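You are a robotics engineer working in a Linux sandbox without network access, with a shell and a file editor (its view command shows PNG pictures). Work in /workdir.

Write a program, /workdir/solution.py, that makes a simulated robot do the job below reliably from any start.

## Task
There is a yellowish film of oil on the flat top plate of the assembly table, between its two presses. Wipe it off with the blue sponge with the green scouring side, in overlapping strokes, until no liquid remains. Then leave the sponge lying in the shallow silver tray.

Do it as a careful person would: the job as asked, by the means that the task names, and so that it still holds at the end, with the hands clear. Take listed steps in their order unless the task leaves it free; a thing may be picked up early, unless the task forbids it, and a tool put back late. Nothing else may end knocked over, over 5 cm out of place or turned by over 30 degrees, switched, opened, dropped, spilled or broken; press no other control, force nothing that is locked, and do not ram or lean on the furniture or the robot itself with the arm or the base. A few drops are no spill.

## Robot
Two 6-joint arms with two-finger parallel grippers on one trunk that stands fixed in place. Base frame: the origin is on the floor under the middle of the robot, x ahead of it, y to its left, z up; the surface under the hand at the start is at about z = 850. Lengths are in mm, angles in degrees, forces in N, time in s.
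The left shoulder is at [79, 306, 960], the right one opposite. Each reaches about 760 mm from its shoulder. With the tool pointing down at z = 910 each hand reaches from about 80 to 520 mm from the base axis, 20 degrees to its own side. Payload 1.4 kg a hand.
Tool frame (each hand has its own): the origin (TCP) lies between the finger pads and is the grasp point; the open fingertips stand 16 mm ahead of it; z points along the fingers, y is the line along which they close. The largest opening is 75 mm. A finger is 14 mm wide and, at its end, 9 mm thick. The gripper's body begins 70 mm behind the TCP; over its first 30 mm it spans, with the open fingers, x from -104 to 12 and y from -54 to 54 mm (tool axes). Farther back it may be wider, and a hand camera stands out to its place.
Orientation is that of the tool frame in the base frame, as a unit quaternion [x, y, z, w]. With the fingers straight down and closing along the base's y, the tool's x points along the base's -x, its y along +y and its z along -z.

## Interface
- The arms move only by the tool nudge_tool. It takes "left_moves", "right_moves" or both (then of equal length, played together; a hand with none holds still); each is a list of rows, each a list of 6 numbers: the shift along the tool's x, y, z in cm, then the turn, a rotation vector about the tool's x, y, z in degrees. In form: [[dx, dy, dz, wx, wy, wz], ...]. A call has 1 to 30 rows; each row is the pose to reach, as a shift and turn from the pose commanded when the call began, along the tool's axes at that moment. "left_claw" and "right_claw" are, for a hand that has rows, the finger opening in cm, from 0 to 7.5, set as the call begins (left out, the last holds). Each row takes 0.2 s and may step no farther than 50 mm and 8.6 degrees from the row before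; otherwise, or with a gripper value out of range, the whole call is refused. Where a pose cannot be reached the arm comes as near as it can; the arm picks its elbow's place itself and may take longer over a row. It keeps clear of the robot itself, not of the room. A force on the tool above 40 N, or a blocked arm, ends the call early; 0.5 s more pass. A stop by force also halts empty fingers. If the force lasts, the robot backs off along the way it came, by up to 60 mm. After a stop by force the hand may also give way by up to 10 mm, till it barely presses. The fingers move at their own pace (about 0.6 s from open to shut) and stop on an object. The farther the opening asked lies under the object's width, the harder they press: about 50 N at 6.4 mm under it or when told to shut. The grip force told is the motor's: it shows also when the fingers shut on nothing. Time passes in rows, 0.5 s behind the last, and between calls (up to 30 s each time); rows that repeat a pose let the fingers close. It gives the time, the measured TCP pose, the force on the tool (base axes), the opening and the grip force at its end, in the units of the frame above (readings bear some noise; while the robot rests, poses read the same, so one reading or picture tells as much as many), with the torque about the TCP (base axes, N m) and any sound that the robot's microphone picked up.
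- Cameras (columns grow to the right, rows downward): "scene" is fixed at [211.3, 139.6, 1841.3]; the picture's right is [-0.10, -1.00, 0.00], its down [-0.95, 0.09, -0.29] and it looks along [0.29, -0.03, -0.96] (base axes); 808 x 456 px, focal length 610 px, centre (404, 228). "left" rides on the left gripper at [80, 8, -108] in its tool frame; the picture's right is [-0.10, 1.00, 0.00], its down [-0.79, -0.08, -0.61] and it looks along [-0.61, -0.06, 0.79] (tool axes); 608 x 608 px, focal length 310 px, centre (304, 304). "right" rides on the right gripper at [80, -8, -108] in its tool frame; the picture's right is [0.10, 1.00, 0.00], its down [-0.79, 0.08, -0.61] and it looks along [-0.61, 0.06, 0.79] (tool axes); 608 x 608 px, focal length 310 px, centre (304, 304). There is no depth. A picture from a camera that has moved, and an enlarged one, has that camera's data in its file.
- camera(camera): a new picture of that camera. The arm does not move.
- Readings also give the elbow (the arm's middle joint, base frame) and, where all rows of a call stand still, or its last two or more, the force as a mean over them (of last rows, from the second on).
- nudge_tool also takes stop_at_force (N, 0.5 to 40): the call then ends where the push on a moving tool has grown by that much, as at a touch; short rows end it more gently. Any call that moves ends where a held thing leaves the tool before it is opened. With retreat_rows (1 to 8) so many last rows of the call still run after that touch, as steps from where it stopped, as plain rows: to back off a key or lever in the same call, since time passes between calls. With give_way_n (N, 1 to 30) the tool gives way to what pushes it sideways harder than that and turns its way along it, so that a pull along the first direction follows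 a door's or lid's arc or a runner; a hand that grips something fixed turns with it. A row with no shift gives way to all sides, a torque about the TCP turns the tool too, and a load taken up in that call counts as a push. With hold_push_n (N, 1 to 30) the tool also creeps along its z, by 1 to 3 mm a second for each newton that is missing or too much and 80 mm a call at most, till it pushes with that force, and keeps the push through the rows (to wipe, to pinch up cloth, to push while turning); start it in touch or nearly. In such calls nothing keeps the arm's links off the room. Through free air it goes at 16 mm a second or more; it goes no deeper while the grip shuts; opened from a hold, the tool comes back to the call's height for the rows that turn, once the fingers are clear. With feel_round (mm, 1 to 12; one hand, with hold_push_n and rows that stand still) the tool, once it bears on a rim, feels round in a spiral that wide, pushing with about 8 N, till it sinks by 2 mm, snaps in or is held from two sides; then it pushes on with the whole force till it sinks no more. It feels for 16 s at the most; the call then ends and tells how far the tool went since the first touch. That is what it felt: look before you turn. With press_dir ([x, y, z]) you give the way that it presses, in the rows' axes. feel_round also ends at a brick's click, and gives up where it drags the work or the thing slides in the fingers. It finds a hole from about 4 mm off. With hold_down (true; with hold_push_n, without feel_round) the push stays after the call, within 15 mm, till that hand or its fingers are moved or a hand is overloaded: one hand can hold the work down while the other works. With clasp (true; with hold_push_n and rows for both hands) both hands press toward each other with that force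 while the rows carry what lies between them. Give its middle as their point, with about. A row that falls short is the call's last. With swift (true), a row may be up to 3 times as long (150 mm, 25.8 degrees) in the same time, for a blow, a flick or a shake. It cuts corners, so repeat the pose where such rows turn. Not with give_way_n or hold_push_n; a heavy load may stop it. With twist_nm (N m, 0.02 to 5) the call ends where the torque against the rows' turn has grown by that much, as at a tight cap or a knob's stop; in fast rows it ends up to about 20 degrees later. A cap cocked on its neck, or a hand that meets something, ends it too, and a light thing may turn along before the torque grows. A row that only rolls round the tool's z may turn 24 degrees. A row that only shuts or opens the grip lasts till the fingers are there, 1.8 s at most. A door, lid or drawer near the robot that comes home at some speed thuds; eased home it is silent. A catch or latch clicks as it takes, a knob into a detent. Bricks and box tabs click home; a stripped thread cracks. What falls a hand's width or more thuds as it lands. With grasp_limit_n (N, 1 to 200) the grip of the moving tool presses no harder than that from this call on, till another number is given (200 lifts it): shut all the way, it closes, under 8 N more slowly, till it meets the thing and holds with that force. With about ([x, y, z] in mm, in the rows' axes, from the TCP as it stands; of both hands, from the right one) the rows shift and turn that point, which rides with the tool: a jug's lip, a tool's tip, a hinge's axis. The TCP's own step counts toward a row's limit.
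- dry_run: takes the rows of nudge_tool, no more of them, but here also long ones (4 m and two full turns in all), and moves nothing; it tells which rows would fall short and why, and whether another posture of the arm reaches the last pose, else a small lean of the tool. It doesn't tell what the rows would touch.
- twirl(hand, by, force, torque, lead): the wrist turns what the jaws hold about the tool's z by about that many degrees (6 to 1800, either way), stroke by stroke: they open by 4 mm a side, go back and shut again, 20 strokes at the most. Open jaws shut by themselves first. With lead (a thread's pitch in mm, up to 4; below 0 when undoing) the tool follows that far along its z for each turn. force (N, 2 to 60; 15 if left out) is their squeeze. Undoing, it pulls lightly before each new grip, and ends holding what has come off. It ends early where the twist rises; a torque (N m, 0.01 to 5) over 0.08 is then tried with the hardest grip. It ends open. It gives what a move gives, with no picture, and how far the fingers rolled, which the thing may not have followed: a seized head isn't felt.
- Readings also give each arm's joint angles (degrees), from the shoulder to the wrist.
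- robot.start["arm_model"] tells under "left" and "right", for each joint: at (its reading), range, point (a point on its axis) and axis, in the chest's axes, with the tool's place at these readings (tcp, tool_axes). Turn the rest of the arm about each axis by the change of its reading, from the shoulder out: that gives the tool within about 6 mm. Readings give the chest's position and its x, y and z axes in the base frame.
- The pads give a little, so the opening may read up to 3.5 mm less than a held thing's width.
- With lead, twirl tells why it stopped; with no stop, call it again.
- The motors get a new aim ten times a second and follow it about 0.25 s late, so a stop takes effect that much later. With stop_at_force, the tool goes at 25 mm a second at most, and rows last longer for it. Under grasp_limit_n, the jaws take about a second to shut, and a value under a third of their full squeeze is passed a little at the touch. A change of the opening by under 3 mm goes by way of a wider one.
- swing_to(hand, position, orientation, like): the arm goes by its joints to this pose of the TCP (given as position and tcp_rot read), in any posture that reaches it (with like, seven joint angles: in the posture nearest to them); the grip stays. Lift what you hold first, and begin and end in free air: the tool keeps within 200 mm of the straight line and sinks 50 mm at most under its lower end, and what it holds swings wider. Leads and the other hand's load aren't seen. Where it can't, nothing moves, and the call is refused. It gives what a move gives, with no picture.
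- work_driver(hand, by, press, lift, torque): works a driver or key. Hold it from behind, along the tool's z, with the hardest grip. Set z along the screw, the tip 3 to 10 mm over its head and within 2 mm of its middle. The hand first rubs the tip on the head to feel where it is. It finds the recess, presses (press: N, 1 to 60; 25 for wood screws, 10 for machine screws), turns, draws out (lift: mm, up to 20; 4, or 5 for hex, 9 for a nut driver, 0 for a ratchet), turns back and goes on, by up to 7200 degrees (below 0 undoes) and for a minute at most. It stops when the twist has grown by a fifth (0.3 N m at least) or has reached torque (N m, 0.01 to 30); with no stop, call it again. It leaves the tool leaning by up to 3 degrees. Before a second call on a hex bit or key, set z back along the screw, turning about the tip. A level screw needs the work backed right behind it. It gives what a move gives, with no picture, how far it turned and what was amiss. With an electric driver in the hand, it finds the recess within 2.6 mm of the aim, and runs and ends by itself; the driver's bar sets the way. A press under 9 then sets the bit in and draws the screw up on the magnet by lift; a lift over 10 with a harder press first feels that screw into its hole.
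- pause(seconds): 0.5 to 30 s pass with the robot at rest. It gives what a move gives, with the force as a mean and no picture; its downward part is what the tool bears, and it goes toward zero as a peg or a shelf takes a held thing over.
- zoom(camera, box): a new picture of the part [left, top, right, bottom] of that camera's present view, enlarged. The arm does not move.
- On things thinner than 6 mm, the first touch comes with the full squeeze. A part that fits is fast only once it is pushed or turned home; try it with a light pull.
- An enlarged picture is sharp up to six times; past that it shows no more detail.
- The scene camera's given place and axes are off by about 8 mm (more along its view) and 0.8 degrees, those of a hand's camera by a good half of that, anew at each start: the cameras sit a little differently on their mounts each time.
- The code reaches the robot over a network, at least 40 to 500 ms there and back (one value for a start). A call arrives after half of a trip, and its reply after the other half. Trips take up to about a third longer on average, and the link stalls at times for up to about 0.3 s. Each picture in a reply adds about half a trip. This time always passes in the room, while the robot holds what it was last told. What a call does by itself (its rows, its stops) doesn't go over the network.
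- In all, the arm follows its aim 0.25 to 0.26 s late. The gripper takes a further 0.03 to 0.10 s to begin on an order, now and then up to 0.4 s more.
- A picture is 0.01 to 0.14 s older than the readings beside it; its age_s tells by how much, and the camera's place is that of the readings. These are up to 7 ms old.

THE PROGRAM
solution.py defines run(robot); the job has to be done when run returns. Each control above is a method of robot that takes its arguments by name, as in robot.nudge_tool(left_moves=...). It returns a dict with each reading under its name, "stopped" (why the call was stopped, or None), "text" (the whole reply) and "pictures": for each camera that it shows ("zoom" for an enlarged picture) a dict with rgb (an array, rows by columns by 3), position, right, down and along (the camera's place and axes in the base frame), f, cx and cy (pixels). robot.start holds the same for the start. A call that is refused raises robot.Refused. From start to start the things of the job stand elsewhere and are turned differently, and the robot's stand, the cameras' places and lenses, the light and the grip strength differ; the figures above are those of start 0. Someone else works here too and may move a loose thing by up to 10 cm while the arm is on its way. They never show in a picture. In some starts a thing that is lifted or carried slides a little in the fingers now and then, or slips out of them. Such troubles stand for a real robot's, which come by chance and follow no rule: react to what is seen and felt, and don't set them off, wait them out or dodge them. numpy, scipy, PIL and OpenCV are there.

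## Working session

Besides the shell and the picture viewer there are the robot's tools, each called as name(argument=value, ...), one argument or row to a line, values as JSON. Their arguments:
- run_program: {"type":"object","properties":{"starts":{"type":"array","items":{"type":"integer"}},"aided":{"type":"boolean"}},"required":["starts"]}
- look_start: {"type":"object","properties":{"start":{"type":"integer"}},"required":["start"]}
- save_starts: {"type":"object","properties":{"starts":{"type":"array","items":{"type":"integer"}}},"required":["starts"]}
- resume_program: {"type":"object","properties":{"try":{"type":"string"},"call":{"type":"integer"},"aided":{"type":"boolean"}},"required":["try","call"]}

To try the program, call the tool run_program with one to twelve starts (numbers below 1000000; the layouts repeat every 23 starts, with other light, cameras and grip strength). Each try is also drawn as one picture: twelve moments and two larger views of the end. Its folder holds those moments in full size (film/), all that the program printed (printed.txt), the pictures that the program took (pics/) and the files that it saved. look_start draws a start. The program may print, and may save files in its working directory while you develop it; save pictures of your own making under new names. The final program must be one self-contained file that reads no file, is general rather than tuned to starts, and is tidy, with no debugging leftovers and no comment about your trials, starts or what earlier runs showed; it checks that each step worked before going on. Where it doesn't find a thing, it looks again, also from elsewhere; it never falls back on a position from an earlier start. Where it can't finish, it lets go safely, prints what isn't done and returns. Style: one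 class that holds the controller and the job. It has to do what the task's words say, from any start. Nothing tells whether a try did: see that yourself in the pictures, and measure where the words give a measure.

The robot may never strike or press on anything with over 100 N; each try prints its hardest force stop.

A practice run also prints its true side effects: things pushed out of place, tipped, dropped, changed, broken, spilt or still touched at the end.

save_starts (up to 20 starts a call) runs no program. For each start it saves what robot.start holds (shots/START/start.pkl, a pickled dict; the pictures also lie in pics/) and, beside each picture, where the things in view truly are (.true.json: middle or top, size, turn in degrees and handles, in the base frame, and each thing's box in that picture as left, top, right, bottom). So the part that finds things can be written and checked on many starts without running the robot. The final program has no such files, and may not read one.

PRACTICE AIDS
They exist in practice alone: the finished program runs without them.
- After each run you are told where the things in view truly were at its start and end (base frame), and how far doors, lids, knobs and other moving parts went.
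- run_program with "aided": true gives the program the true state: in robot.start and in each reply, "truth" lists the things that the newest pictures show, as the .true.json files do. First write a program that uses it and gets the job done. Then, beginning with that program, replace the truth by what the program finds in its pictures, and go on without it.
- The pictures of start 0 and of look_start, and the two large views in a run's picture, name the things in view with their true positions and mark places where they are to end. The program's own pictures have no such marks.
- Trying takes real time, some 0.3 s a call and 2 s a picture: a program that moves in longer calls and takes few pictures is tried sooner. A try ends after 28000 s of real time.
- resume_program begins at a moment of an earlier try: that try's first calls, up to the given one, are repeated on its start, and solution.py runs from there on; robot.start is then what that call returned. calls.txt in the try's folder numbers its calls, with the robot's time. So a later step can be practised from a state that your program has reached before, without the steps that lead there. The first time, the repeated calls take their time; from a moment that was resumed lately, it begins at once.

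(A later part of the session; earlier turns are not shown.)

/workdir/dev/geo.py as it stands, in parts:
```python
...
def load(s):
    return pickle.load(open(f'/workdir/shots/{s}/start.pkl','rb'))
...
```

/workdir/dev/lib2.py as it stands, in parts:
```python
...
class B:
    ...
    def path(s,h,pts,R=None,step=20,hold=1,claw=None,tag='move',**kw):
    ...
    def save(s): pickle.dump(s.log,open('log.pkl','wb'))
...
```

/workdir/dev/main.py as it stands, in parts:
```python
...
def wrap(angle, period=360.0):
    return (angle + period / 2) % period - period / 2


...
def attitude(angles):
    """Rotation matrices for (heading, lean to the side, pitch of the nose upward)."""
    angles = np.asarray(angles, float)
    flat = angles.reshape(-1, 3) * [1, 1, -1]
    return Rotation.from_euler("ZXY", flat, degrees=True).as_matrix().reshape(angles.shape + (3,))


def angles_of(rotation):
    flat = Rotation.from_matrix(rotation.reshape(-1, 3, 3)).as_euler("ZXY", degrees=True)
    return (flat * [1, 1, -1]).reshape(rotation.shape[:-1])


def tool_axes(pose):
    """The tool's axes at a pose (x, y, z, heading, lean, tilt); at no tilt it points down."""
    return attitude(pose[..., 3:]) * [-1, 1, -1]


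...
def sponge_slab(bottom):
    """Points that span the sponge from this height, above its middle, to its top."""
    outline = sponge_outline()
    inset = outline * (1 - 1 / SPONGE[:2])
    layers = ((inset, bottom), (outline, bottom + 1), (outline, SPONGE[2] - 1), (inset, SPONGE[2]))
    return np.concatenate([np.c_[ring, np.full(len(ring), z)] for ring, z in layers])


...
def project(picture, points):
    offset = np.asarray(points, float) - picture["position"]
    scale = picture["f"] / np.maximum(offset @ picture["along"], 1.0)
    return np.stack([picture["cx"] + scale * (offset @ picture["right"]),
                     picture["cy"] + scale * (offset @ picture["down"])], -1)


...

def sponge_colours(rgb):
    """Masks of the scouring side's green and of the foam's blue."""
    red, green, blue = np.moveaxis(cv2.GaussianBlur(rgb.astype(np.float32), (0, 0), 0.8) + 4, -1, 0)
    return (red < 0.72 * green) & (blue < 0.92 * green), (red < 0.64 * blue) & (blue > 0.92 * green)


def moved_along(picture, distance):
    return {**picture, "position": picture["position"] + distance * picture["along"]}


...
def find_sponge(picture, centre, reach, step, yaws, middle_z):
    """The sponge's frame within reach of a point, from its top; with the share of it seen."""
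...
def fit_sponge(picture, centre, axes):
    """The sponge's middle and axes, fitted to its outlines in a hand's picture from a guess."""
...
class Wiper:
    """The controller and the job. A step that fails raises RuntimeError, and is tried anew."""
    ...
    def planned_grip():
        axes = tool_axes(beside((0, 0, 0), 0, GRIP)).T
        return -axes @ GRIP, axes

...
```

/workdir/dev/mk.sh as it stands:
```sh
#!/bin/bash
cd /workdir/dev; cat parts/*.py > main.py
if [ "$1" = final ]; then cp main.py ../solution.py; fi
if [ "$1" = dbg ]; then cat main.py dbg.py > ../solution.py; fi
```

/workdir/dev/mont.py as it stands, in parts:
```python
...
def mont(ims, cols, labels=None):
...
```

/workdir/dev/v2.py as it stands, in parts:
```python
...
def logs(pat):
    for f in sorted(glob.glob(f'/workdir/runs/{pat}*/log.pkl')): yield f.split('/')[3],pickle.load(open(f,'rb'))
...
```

View /workdir/dev/b.png

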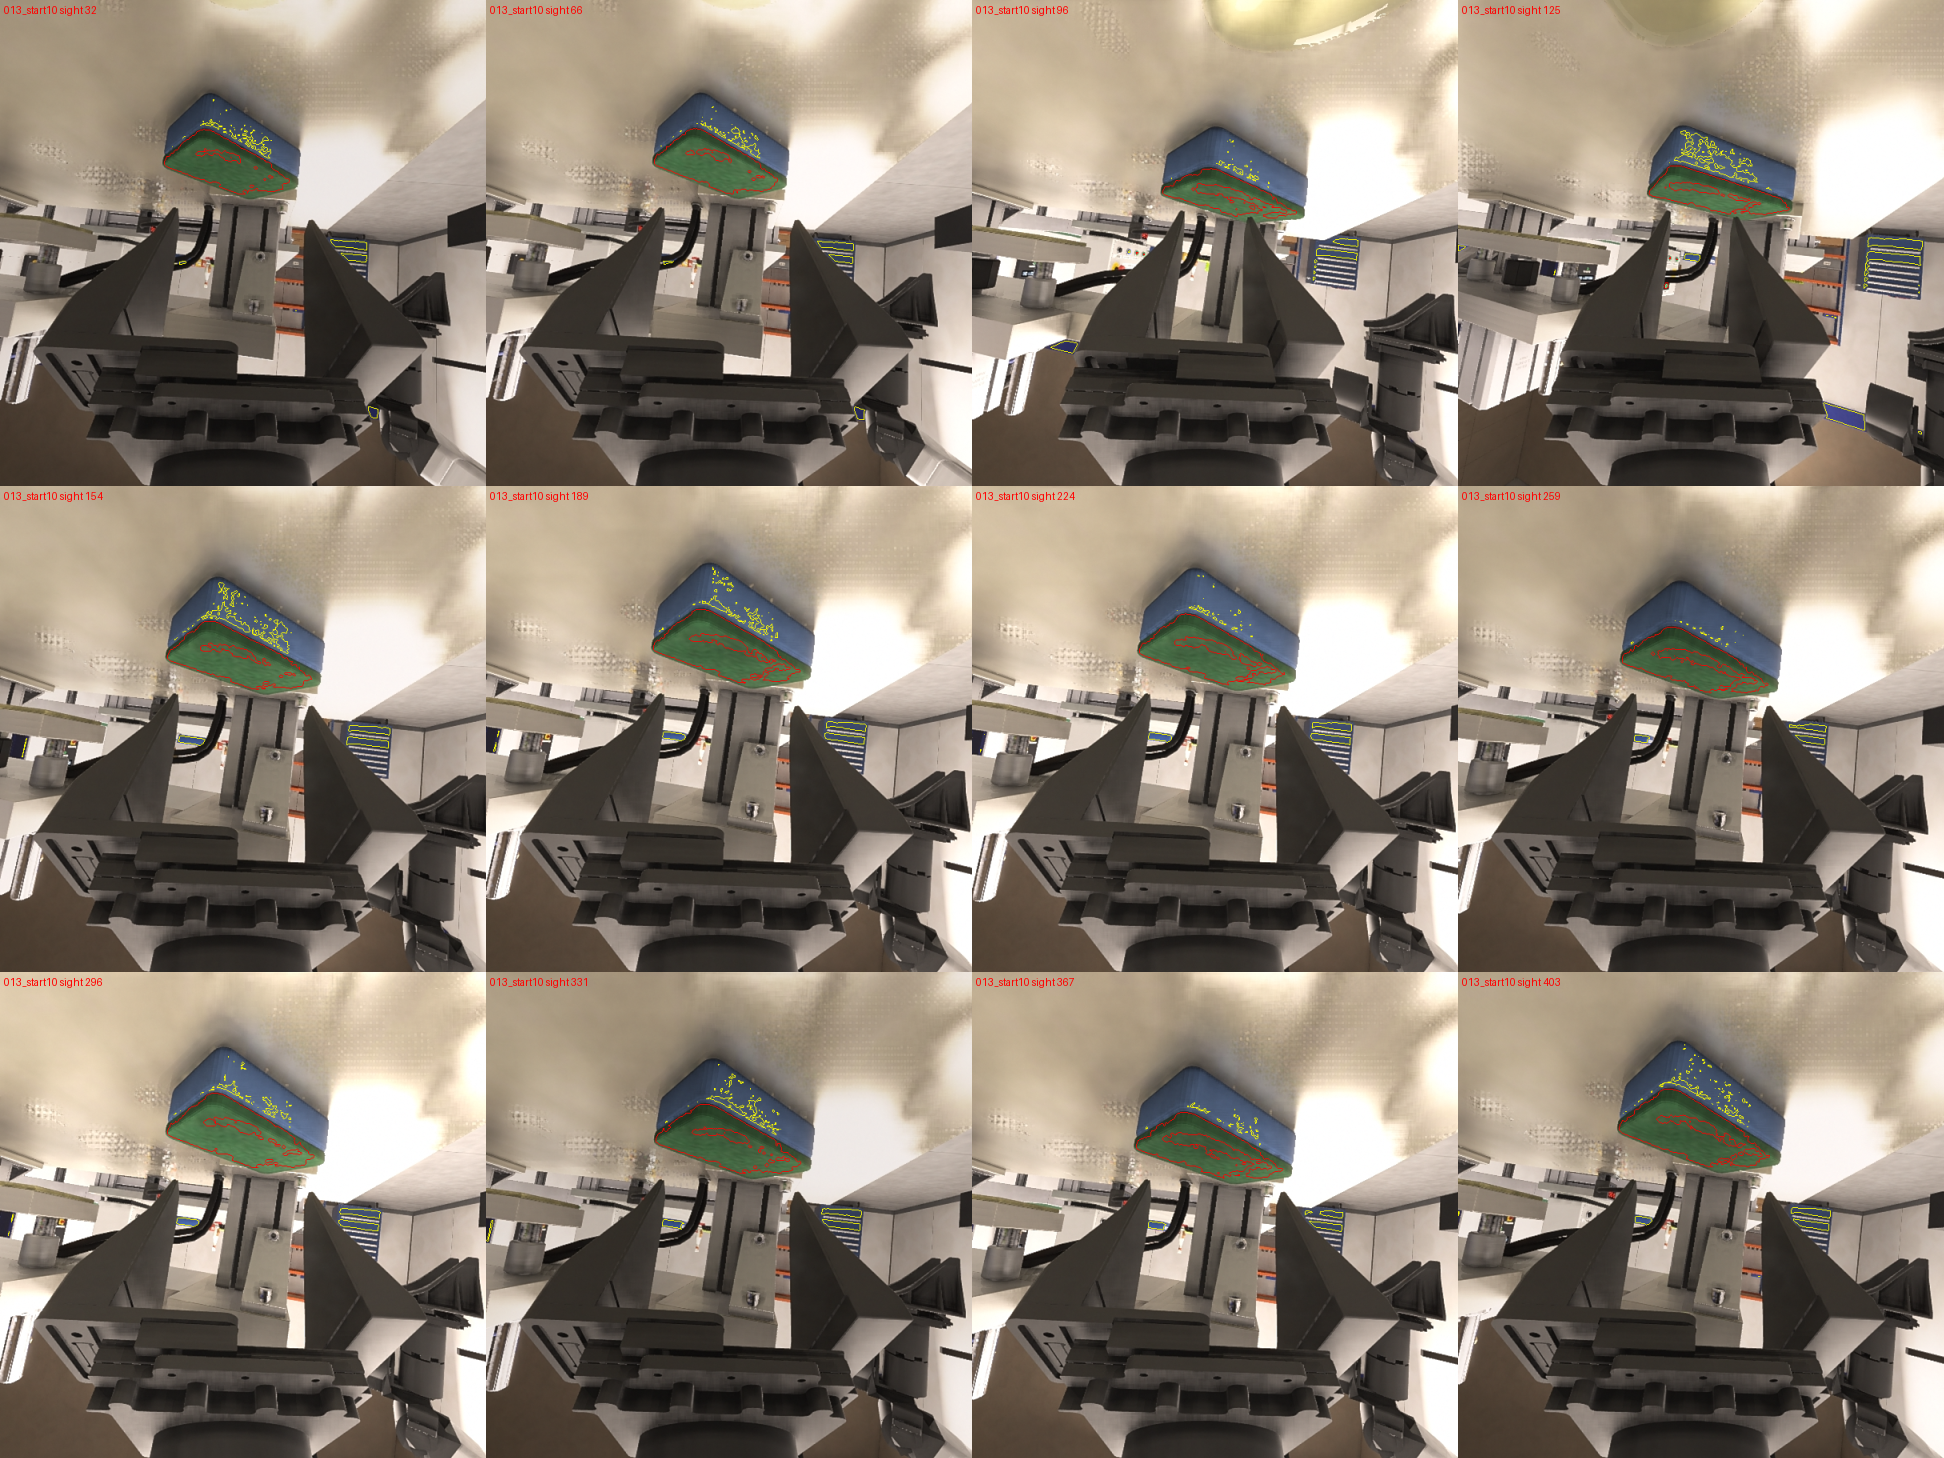

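View /workdir/dev/a.png

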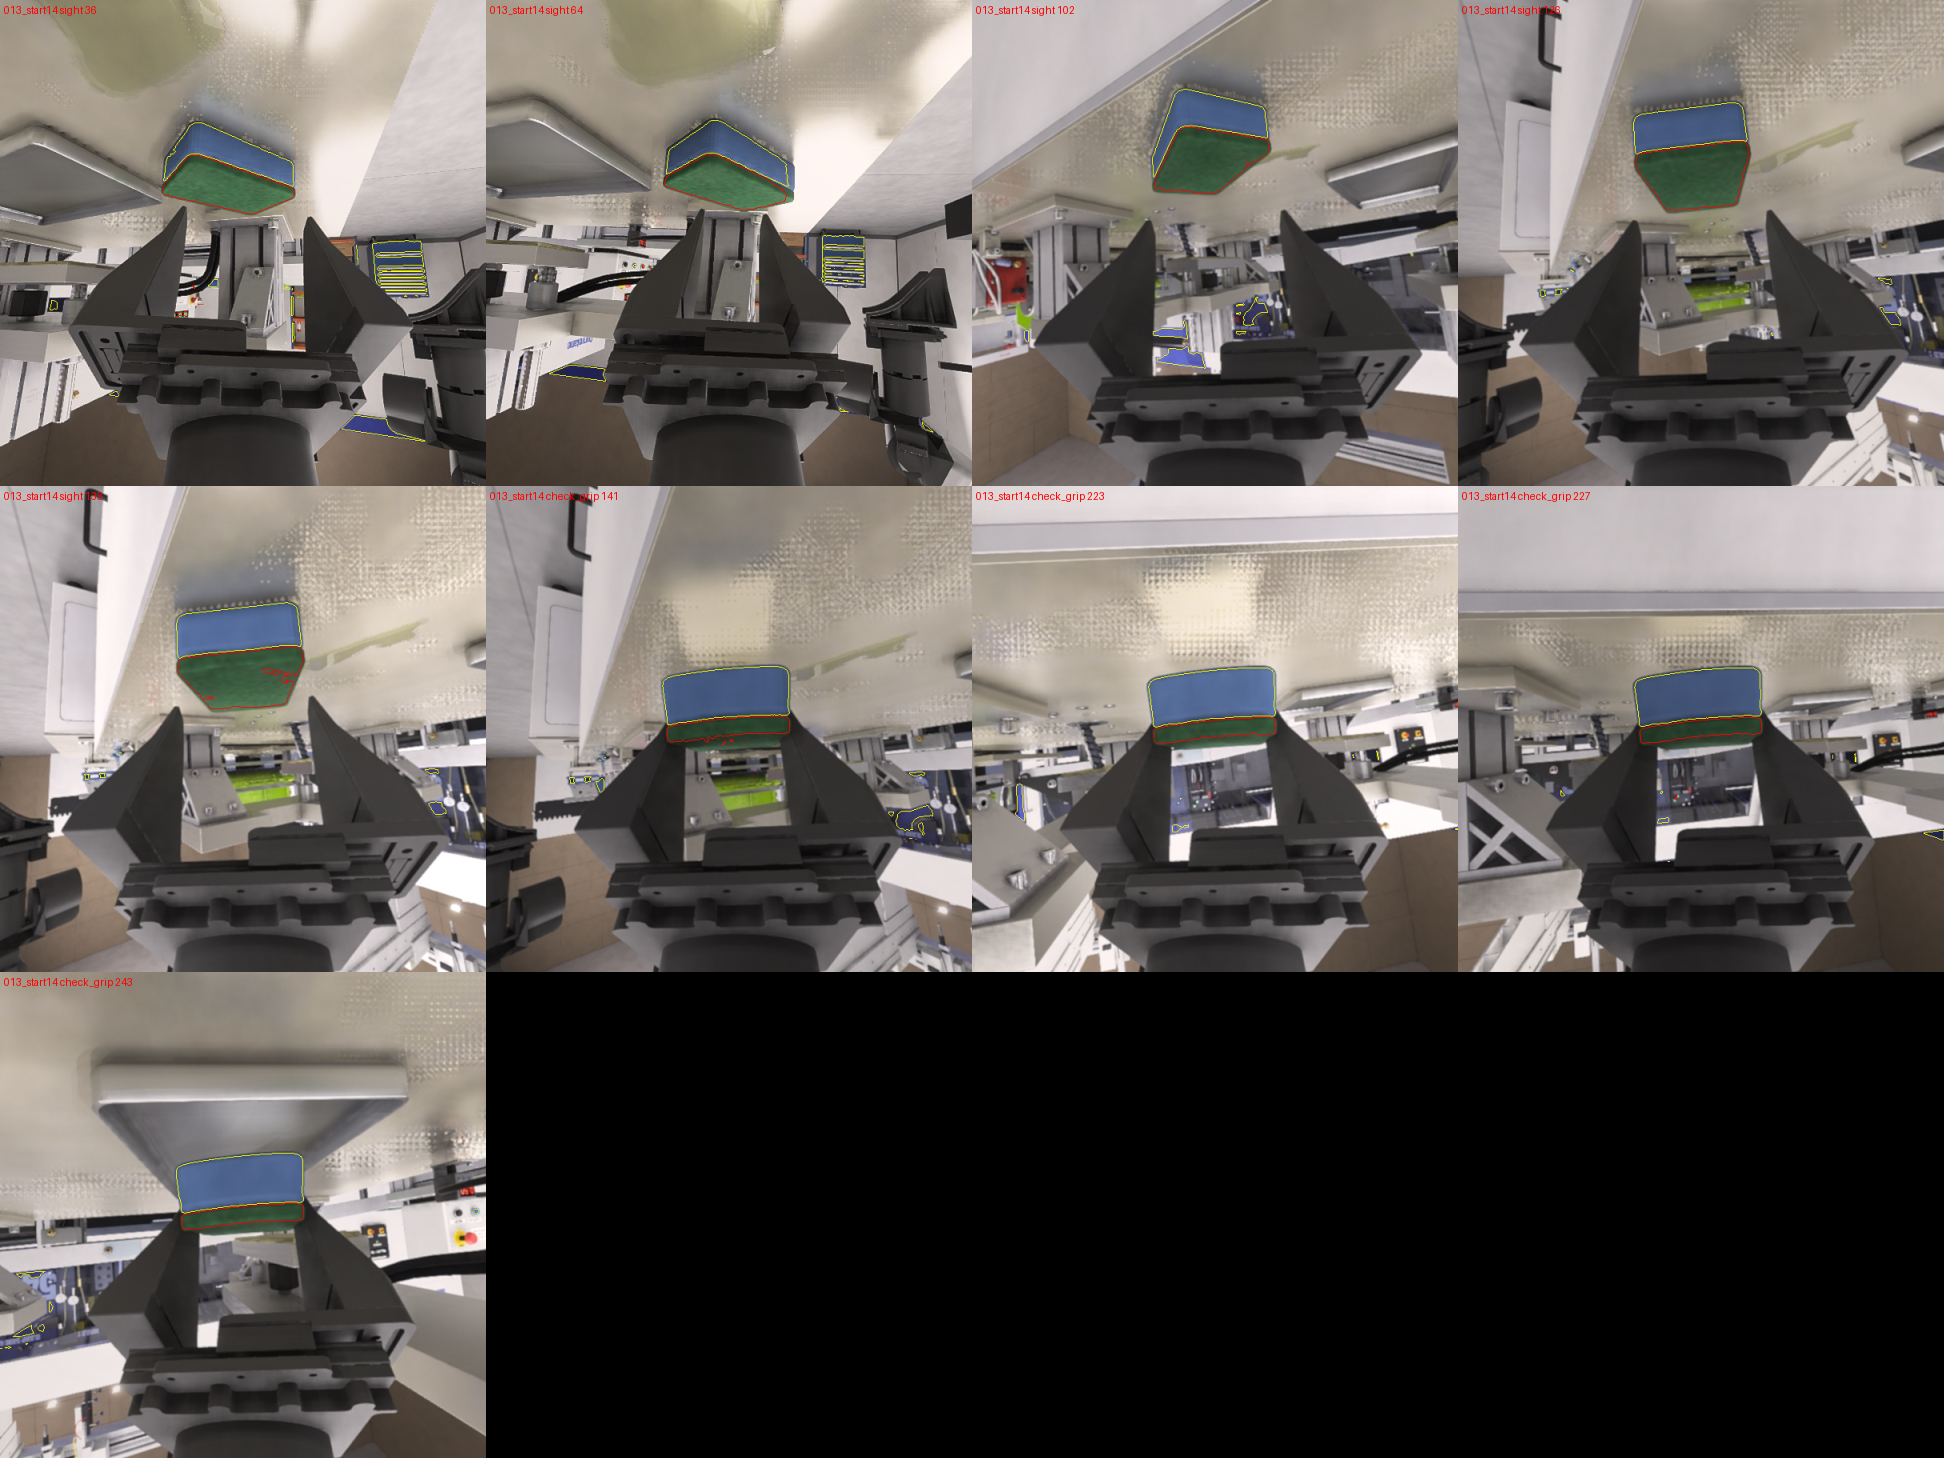

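```bash
cd /workdir/dev; cat > v4.py <<'EOF'
import sys; from v2 import *
import geo
np.set_printoptions(precision=2,suppress=True,linewidth=190)
def feat(rgb):
    f=np.log(cv2.GaussianBlur(rgb.astype(np.float32),(0,0),0.8)+4)
    f=f-f[...,:1]
    w=np.median(f[::4,::4].reshape(-1,3),0)
    return f-w,w
ims=[];lab=[]
for name,log in list(logs('013'))+list(logs('012')):
    done=set()
    for tag,c,st,p,t in log:
        if tag in('sight','check_grip','locate_sponge') and (tag,c) not in done:
            done.add((tag,c)); f,w=feat(p['rgb'])
            G=(f[...,1]>.25)&(f[...,1]-f[...,2]>.12); B=(f[...,2]>.35)&(f[...,2]-f[...,1]>.1)
            G[int(len(G)*.6):]=0;B[int(len(G)*.6):]=0
            print(name,tag,c,'white',w[1:],'green',G.sum(),np.percentile(f[G][:,1:],[10,50,90],axis=0).ravel() if G.any() else '','blue',B.sum(),np.percentile(f[B][:,1:],[10,50,90],axis=0).ravel() if B.any() else '')
            if c!='zoom' and len(ims)<24:
                a=np.clip(f[40:340,150:450,1:].max(-1)*300+60,0,255).astype(np.uint8)
                ims.append(np.dstack([a]*3)); lab.append(name+tag)
mont(ims,6,lab).save('a.png')
EOF
python v4.py; python - <<'EOF'
import sys; sys.path.insert(0,'/workdir/dev')
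import geo
print(geo.load(0)['arm_model']['right']['range'],geo.load(0)['arm_model']['left']['range'])
EOF
```

```text
013_start10 locate_sponge zoom white [-0.04 -0.13] green 37539 [0.38 0.07 0.44 0.11 0.48 0.14] blue 586 [0.17 0.44 0.21 0.52 0.24 0.55]
013_start10 sight right white [-0.09 -0.18] green 7793 [0.4  0.11 0.46 0.14 0.5  0.17] blue 7732 [0.19 0.5  0.26 0.6  0.28 0.64]
013_start14 locate_sponge zoom white [ 0.02 -0.02] green 35635 [0.42 0.16 0.47 0.19 0.52 0.22] blue 2119 [0.22 0.53 0.25 0.61 0.28 0.64]
013_start14 sight right white [-0.05 -0.08] green 7377 [0.42 0.12 0.47 0.15 0.51 0.17] blue 9152 [0.18 0.5  0.27 0.63 0.31 0.76]
013_start14 sight left white [-0.04 -0.05] green 8395 [0.4  0.09 0.45 0.12 0.49 0.14] blue 6343 [0.26 0.55 0.28 0.63 0.29 0.64]
013_start14 check_grip left white [-0.04 -0.06] green 5234 [0.32 0.08 0.45 0.12 0.51 0.15] blue 9955 [0.27 0.59 0.28 0.64 0.29 0.65]
013_start17 locate_sponge zoom white [ 0.   -0.05] green 38245 [0.43 0.16 0.48 0.19 0.53 0.21] blue 0 
013_start17 sight right white [0.02 0.02] green 9548 [0.4  0.12 0.45 0.15 0.5  0.18] blue 7048 [0.21 0.5  0.26 0.59 0.28 0.63]
013_start17 check_grip right white [0.02 0.03] green 4315 [0.33 0.1  0.46 0.14 0.53 0.17] blue 9655 [0.23 0.56 0.29 0.65 0.3  0.67]
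013_start2 locate_sponge zoom white [-0.01 -0.04] green 36553 [0.42 0.15 0.47 0.18 0.52 0.2 ] blue 724 [0.17 0.45 0.24 0.53 0.29 0.58]
013_start2 sight right white [-0.02 -0.06] green 6198 [0.39 0.12 0.45 0.15 0.49 0.18] blue 6954 [0.17 0.46 0.26 0.61 0.28 0.68]
013_start2 check_grip right white [-0.02 -0.05] green 5138 [0.33 0.11 0.47 0.15 0.53 0.18] blue 10703 [0.26 0.59 0.29 0.64 0.3  0.65]
013_start20 locate_sponge zoom white [-0.02 -0.08] green 37323 [0.41 0.16 0.46 0.19 0.51 0.21] blue 1327 [0.19 0.47 0.23 0.55 0.29 0.58]
013_start20 sight right white [ 0.   -0.05] green 7331 [0.38 0.11 0.45 0.15 0.49 0.17] blue 7557 [0.22 0.53 0.26 0.6  0.28 0.63]
013_start3 locate_sponge zoom white [-0.05 -0.16] green 36490 [0.42 0.13 0.47 0.16 0.51 0.19] blue 2440 [0.22 0.51 0.24 0.59 0.28 0.62]
013_start3 sight right white [-0.05 -0.14] green 6117 [0.4  0.1  0.45 0.13 0.5  0.16] blue 6177 [0.19 0.49 0.26 0.59 0.28 0.63]
013_start3 check_grip right white [-0.04 -0.1 ] green 5576 [0.3  0.05 0.46 0.11 0.53 0.15] blue 9775 [0.27 0.59 0.28 0.61 0.29 0.63]
013_start4 locate_sponge zoom white [-0.03 -0.11] green 36330 [0.42 0.16 0.46 0.19 0.51 0.21] blue 509 [0.16 0.42 0.22 0.49 0.29 0.53]
012_start0 locate_sponge zoom white [ 0. -0.] green 36949 [0.44 0.15 0.49 0.18 0.53 0.2 ] blue 227 [0.23 0.49 0.28 0.58 0.31 0.63]
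012_start0 sight right white [0.03 0.04] green 8261 [0.39 0.13 0.46 0.17 0.5  0.19] blue 6937 [0.21 0.49 0.27 0.62 0.29 0.64]
012_start0 check_grip right white [0.03 0.03] green 4648 [0.32 0.13 0.46 0.16 0.52 0.19] blue 13502 [0.19 0.54 0.28 0.66 0.29 0.71]
[[-148.0, 173.0], [-88.0, 118.0], [0.0, 0.0], [2.0, 175.0], [-88.0, 88.0], [2.0, 178.0], [-118.0, 118.0]] [[-148.0, 173.0], [-88.0, 118.0], [0.0, 0.0], [2.0, 175.0], [-88.0, 88.0], [2.0, 178.0], [-118.0, 118.0]]
```

View /workdir/dev/a.png

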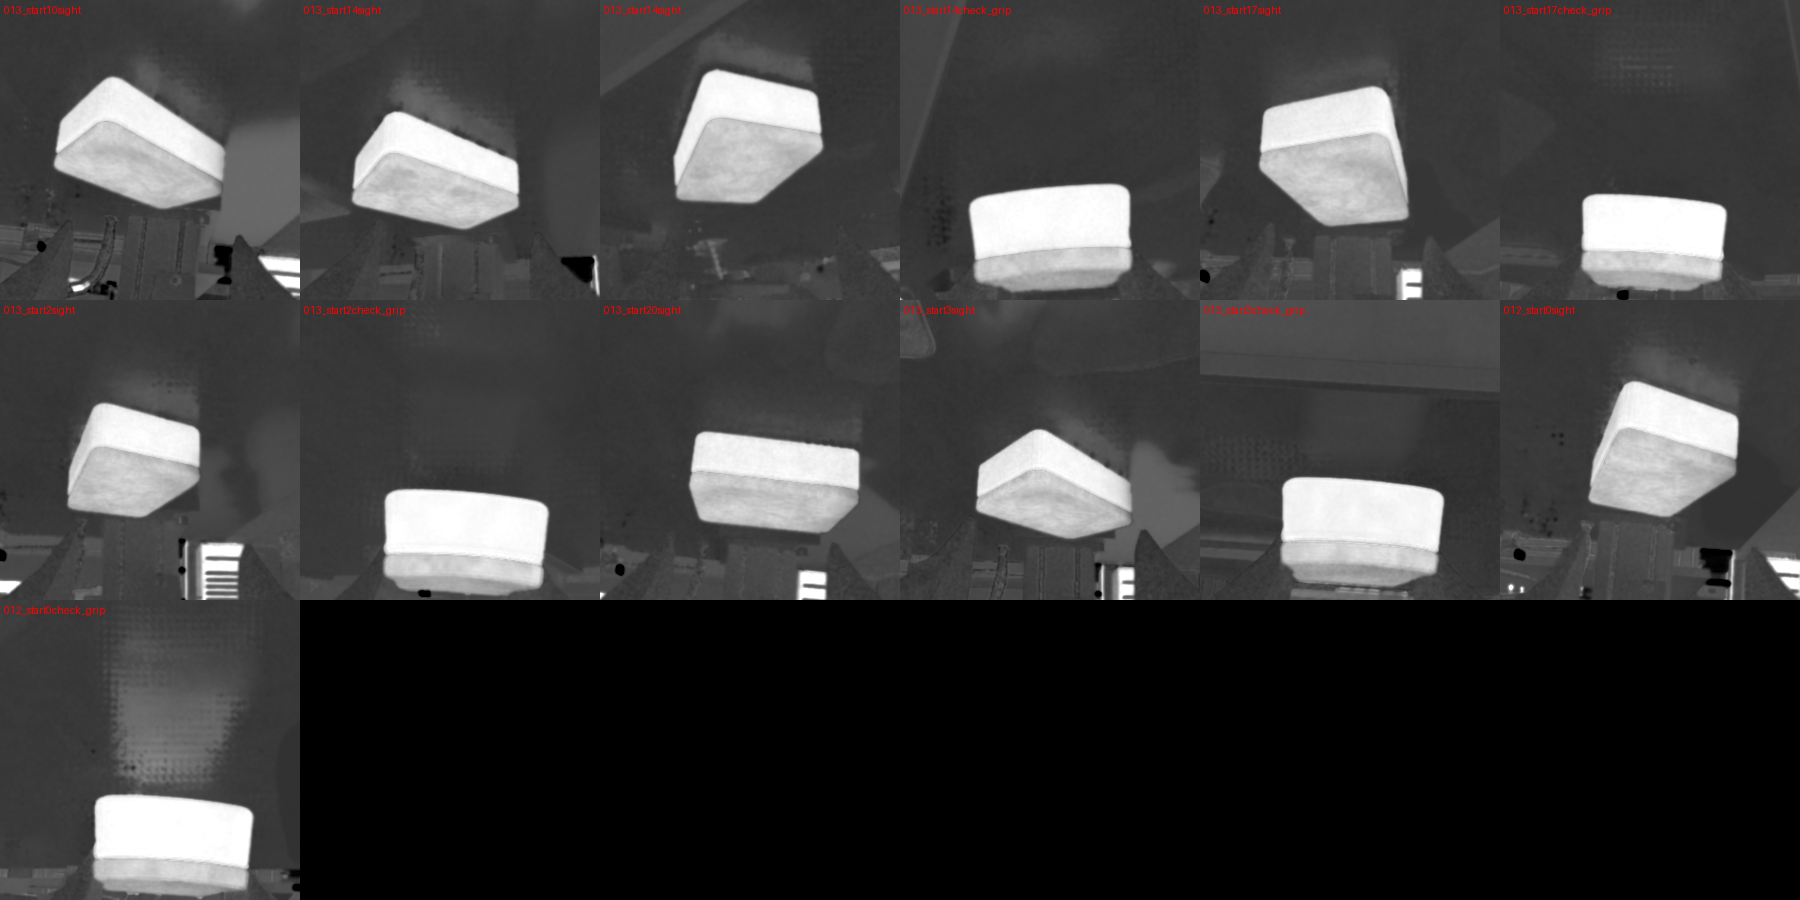

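```bash
cd /workdir/dev; python - <<'EOF'
import re
s=open('parts/c_vis.py').read()
a=s.index('def sponge_colours'); b=s.index('def moved_along')
s=s[:a]+'''def sponge_colours(rgb):
    """Masks of the scouring side's green and of the foam's blue, whatever the light's colour."""
    colour = np.log(cv2.GaussianBlur(rgb.astype(np.float32), (0, 0), 0.8) + 4)
    tint = colour[..., 1:] - colour[..., :1]
    green, blue = np.moveaxis(tint - np.median(tint[::4, ::4], axis=(0, 1)), -1, 0)
    return (green > 0.22) & (green > blue), (blue > 0.36) & (blue >= green)


'''+s[b:]
open('parts/c_vis.py','w').write(s)
EOF
./mk.sh; cat > t3.py <<'EOF'
import sys; from v2 import *
import main
np.set_printoptions(precision=1,suppress=True,linewidth=190)
m,A=Wiper.planned_grip()
ims=[];lab=[]
for pat in sys.argv[1:]:
 for name,log in logs(pat):
    for tag,c,st,p,t in log:
        if tag=='check_grip':
            s=fit_sponge(p,m,A)
            if s is None: print(name,'none'); continue
            pose=st['pose']; T=tool_axes(pose); bel=np.r_[pose[:3]+T@s[0],angles_of(T@s[1])]
            d=bel[:3]-t['s'][:3]
            print(name,'%4.0f'%st['time'],'off',A.T@(s[0]-m),'rot',angles_of(A.T@s[1]),'believed-true',d,'yaw %.1f'%wrap(bel[3]-t['s'][3],180),'top-c %.1f'%(t['s'][4]-t['s'][2]))
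            im=p['rgb'].copy()
            for sl in (sponge_slab(8.4),sponge_slab(-15)):
                h=cv2.convexHull((project(p,sl@s[1].T+s[0])*16-8).astype(np.int32)); cv2.polylines(im,[h],True,(255,0,0),1,cv2.LINE_AA,4)
            ims.append(cv2.resize(np.clip(im[190:360,190:420]*1.6,0,255).astype(np.uint8),None,fx=1.6,fy=1.6)); lab.append(name)
        if tag=='sight':
            pose=st['pose']; tool=tool_axes(pose); mid=np.r_[st['sponge'][:2],866]; L=attitude([st['sponge'][2],0,0])
            s=fit_sponge(p,(mid-pose[:3])@tool,tool.T@L)
            if s is None: print(name,'sight none'); continue
            bel=np.r_[pose[:3]+tool@s[0],angles_of(tool@s[1])]
            print(name,'%4.0f'%st['time'],'   sight believed-true',bel[:3]-t['s'][:3],'yaw %.1f'%wrap(bel[3]-t['s'][3],180),bel[4:],'scene-true',st['sponge']-t['s'][[0,1,3]])
        if tag=='locate_sponge' and 0:
            print(name,find_sponge(p,st['sponge'] if st['sponge'] is not None else t['s'],25,1,t['s'][3]+np.arange(-12,12.1),866),t['s'])
mont(ims[:20],5,lab).save('a.png')
EOF
python t3.py 012 013
```

```text
012_start0   59    sight believed-true [-2.   0.7  0.7] yaw 1.9 [ 1.4 -0.1] scene-true [ -9.  -10.4   1.6]
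012_start0   90    sight believed-true [ -8.5 -12.4  -0.2] yaw 1.7 [ 0.2 -0.5] scene-true [ -9.  -10.4   1.6]
012_start0   94    sight believed-true [ -8.5 -11.1   1. ] yaw 1.5 [0.2 0.5] scene-true [ -9.  -10.4   1.6]
012_start0  104 off [ 4.2  1.  -1.9] rot [-0.3 -0.2  0.8] believed-true [-8.9 -7.7 -0.3] yaw 0.9 top-c 17.0
012_start0  145 off [ 4.5  0.2 -2.2] rot [-1.3 -0.3 -0.2] believed-true [ -4.9 -10.2  -5.5] yaw 1.0 top-c 17.0
012_start0  150 off [ 4.4  0.1 -3.1] rot [-1.3 -0.7 -0.5] believed-true [-4.9 -9.1 -6. ] yaw 1.4 top-c 16.0
012_start0  166 off [ 4.3  0.7 -2. ] rot [-0.2  0.3 -0.1] believed-true [-8.1 -9.8 -2. ] yaw -1.5 top-c 22.0
013_start10   32    sight believed-true [-2.5 -1.1 -2.4] yaw -0.0 [1.1 1.4] scene-true [  0.   -7.7 -38.5]
013_start10   66    sight believed-true [-0.4 -3.3 -2. ] yaw -0.4 [1.2 1.4] scene-true [ -3.  -12.7  -1.5]
013_start10   96    sight believed-true [-11.  -30.7  15.2] yaw 1.0 [4.3 1.7] scene-true [ -3.  -12.7  -0.5]
013_start10  125    sight believed-true [-10.6 -30.5  13.9] yaw 1.6 [4.3 2.4] scene-true [ -3.  -12.7  -0.5]
013_start10  154    sight believed-true [-11.5 -31.7  15.6] yaw 1.5 [4.4 1.8] scene-true [ -3.  -12.7  -1.5]
013_start10  189    sight believed-true [-10.2 -33.   15.7] yaw 1.2 [4.1 1.6] scene-true [ -3.  -12.7  -1.5]
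013_start10  224    sight believed-true [ -9.3 -34.3  15.7] yaw 1.1 [4.3 1.6] scene-true [  1.   -8.7 -32.5]
013_start10  259    sight believed-true [ -1.8 -53.   22.6] yaw -80.9 [  7.3 -13.9] scene-true [ 10.   -2.7 -68.5]
013_start10  296    sight believed-true [-11.3 -32.4  16.2] yaw 1.4 [4.1 1.6] scene-true [ -3.  -12.7  -1.5]
013_start10  331    sight believed-true [-10.9 -31.7  16.2] yaw 1.3 [4.1 1.6] scene-true [ -3.  -12.7  -1.5]
013_start10  367    sight believed-true [ -8.9 -33.6  16. ] yaw 1.0 [4.3 1.6] scene-true [ -3.  -12.7  -1.5]
013_start10  403    sight believed-true [ -4.4 -52.6  24.2] yaw -81.8 [  7.3 -15.3] scene-true [  9.   -2.7 -68.5]
013_start10  439    sight believed-true [-10.5 -31.6  16.7] yaw 1.3 [4.1 1.6] scene-true [ -3.  -12.7  -1.5]
013_start10  474    sight believed-true [ -9.2 -34.3  16. ] yaw 1.1 [4.3 1.7] scene-true [ -3.  -12.7  -0.5]
013_start10  508    sight believed-true [-11.  -31.7  15.9] yaw 1.3 [4.2 1.7] scene-true [ -3.  -12.7  -0.5]
013_start14   36    sight believed-true [ 0.2 15.8 16. ] yaw 1.0 [-5.2 -0.8] scene-true [-15.    4.3  -0.2]
013_start14   64    sight believed-true [-14.7   0.8   0.6] yaw -0.7 [-0.9 -0.7] scene-true [-15.    4.3  -0.2]
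013_start14  102    sight believed-true [-11.7 -10.5  -4.9] yaw 1.8 [1.8 0.7] scene-true [-15.    4.3   0. ]
013_start14  126    sight believed-true [-21.3   5.3   3.1] yaw -0.5 [ 1.8 -0.8] scene-true [-15.    4.3   0. ]
013_start14  133    sight believed-true [-15.5   7.2   1.8] yaw 0.1 [ 0.3 -0.7] scene-true [-15.    4.3   0. ]
013_start14  141 off [ 0.7 -0.7 -0.4] rot [-0.4 -0.3  1.1] believed-true [-15.8   2.5   1. ] yaw -0.2 top-c 16.0
013_start14  223 off [ 1.4  0.2 -1.6] rot [ 1.7 -0.4 -1.1] believed-true [-9.5  9.7  1.6] yaw 3.3 top-c 19.0
013_start14  227 off [ 1.5 -0.1 -1.5] rot [ 1.  -0.5 -1. ] believed-true [-9.   9.   1.2] yaw -1.1 top-c 18.0
013_start14  243 off [-4.4 -1.1 -0.7] rot [ 2.6  0.3 -1.6] believed-true [-14.3   7.9   0.6] yaw 4.3 top-c 18.0
013_start17   54    sight believed-true [ 3.2 10.2 14.5] yaw -1.2 [-4.5  2.4] scene-true [ 0.  15.7  0.1]
013_start17   84    sight believed-true [-3.  14.6  0.4] yaw 0.7 [-0.3 -0.4] scene-true [ 0.  15.7  0.1]
013_start17  129    sight believed-true [-4.2 22.1  3.9] yaw 1.4 [4.  1.4] scene-true [ 1.  15.7 -0.4]
013_start17  131    sight believed-true [ 2.  12.   1.1] yaw -0.4 [-0.2  0.3] scene-true [ 1.  15.7 -0.4]
013_start17  139 off [5.7 0.7 0.5] rot [-0.3 -0.6  1.2] believed-true [ 2.7 18.6 -0.3] yaw 0.4 top-c 17.0
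013_start17  178 off [5.3 1.4 0.1] rot [ 0.7 -0.6  0.2] believed-true [ 4.7 11.4 -2.1] yaw 2.1 top-c 18.0
013_start17  181 off [ 5.6  0.9 -0.3] rot [-0.1 -0.5  0.2] believed-true [ 5.8 11.  -2.8] yaw -0.0 top-c 16.0
013_start17  196 off [ 4.7  0.8 -0.3] rot [ 0.4 -0.6 -0.2] believed-true [11.3 17.7  6. ] yaw -1.3 top-c 19.0
013_start2   41    sight believed-true [ 2.6  6.2 -1.2] yaw 3.4 [-2.7 -0.1] scene-true [-11.   -9.8   0.7]
013_start2   67    sight believed-true [-11.5 -12.5   1.6] yaw 0.5 [-0.2  0.4] scene-true [-11.   -9.8   0.7]
013_start2  111    sight believed-true [ -7.6 -16.1   8. ] yaw -1.6 [-1.5  1.4] scene-true [-16.  -60.8 -17.1]
013_start2  136    sight believed-true [-10.  -12.7   2.4] yaw -0.1 [0.1 0.4] scene-true [-11.  -10.8  -0.1]
013_start2  162    sight believed-true [-10.9 -13.6   0.9] yaw 0.1 [-0.1 -0.2] scene-true [-11.  -10.8  -0.1]
013_start2  195    sight believed-true [ -9.5 -16.6   7.1] yaw -1.4 [-0.3  1.7] scene-true [-11.  -11.8   0.6]
013_start2  201    sight believed-true [-11.8 -13.8   1.4] yaw 0.5 [-0.1  0.5] scene-true [-11.  -11.8   0.6]
013_start2  207 off [ 2.8  0.5 -2.1] rot [0.8 0.  1. ] believed-true [-10.1  -8.3   0.5] yaw 1.7 top-c 17.0
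013_start2  231    sight believed-true [-12.4 -11.5   0.8] yaw 0.9 [-0.   0.3] scene-true [-11.  -10.8   0.6]
013_start2  234    sight believed-true [-12.  -11.8   0.7] yaw 0.6 [0.1 0.4] scene-true [-11.  -10.8   0.6]
013_start2  242 off [ 1.   0.8 -2.2] rot [-0.8 -0.7  1. ] believed-true [-9.3 -9.3  0.2] yaw 0.3 top-c 16.0
013_start2  266    sight believed-true [-11.2 -11.5   1.1] yaw 0.6 [-0.   0.3] scene-true [-11.  -10.8   0. ]
013_start2  268    sight believed-true [-12.5 -11.8   0.6] yaw 0.0 [-0.1  0.4] scene-true [-11.  -10.8   0. ]
013_start2  274 off [ 1.4  0.7 -1.1] rot [-0.  -0.2  1. ] believed-true [-9.8 -9.6  0.2] yaw 0.1 top-c 17.0
013_start2  311 off [ 1.5  0.  -1.5] rot [-1.2 -0.5  0.3] believed-true [ -8.9 -15.8  -3.1] yaw -1.0 top-c 18.0
013_start2  314 off [ 1.1  0.2 -1.4] rot [-0.4 -0.1  0.3] believed-true [ -9.2 -16.8  -2.1] yaw 1.1 top-c 19.0
013_start2  326 off [-2.9  1.4 -1. ] rot [-2.  -1.1 -0.1] believed-true [-14.7 -10.4   2.2] yaw -4.6 top-c 23.0
013_start20   56    sight believed-true [-5.4 13.2 17. ] yaw -4.3 [ 3.5 -0.6] scene-true [5.  1.2 0.7]
013_start20  105    sight believed-true [ 3.7 -2.2  1.2] yaw 1.7 [ 0.3 -0.4] scene-true [5.  1.2 0.7]
013_start3   39    sight believed-true [ 2.6  9.5 15.7] yaw -0.1 [-4.6  0.2] scene-true [  5.  -24.7   0.2]
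013_start3   72    sight believed-true [  1.3 -33.5   4.9] yaw 1.7 [0.8 1. ] scene-true [  5.  -24.7   0.2]
013_start3  121    sight believed-true [ -4.1 -15.2  -4.7] yaw 0.5 [-6.5  4.1] scene-true [  6.  -22.7  -0.6]
013_start3  129    sight believed-true [  5.9 -22.6   2.9] yaw -0.5 [-0.  -0.5] scene-true [  6.  -22.7  -0.6]
013_start3  139 off [0.9 0.7 0. ] rot [-1.8 -1.6  0.6] believed-true [  5.8 -22.2   1.6] yaw -2.1 top-c 17.0
013_start3  172    sight believed-true [  2.1 -22.3   1.3] yaw -0.4 [-0.4  0. ] scene-true [   6.   -22.7 -180.9]
013_start3  176    sight believed-true [  6.5 -24.1   2. ] yaw -1.2 [0.1 0.3] scene-true [   6.   -22.7 -180.9]
013_start3  186 off [ 1.2  1.  -4.1] rot [ 0.4 -0.4  0.7] believed-true [  8.4 -21.8  -0.7] yaw -1.3 top-c 16.0
013_start3  221    sight believed-true [  1.8 -21.5   0.2] yaw -0.7 [-0.1  0.1] scene-true [   6.   -23.7 -180.9]
013_start3  222    sight believed-true [  5.9 -25.    1.2] yaw -1.2 [-0.1  0.1] scene-true [   6.   -23.7 -180.9]
013_start3  236 off [ 0.4  0.5 -2.1] rot [-0.5 -0.4  1.4] believed-true [  7.5 -22.8   0.7] yaw -1.5 top-c 16.0
013_start3  302 off [ 0.2  0.4 -2.9] rot [ 0.3  0.2 -1.4] believed-true [  8.7 -24.4   2. ] yaw 0.8 top-c 18.0
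013_start3  306 off [ 0.1  0.2 -2.8] rot [ 0.   0.2 -1.3] believed-true [  9.  -25.5   2.3] yaw -0.6 top-c 19.0
013_start3  313 off [-0.4  0.5 -2.8] rot [ 0.2 -0.  -1.4] believed-true [ 11.9 -29.4   3.8] yaw 0.4 top-c 17.0
013_start3  349    sight believed-true [  7.7 -29.8   1.2] yaw -1.7 [-1.6 -0.1] scene-true [  4.  -23.7  -0.7]
```

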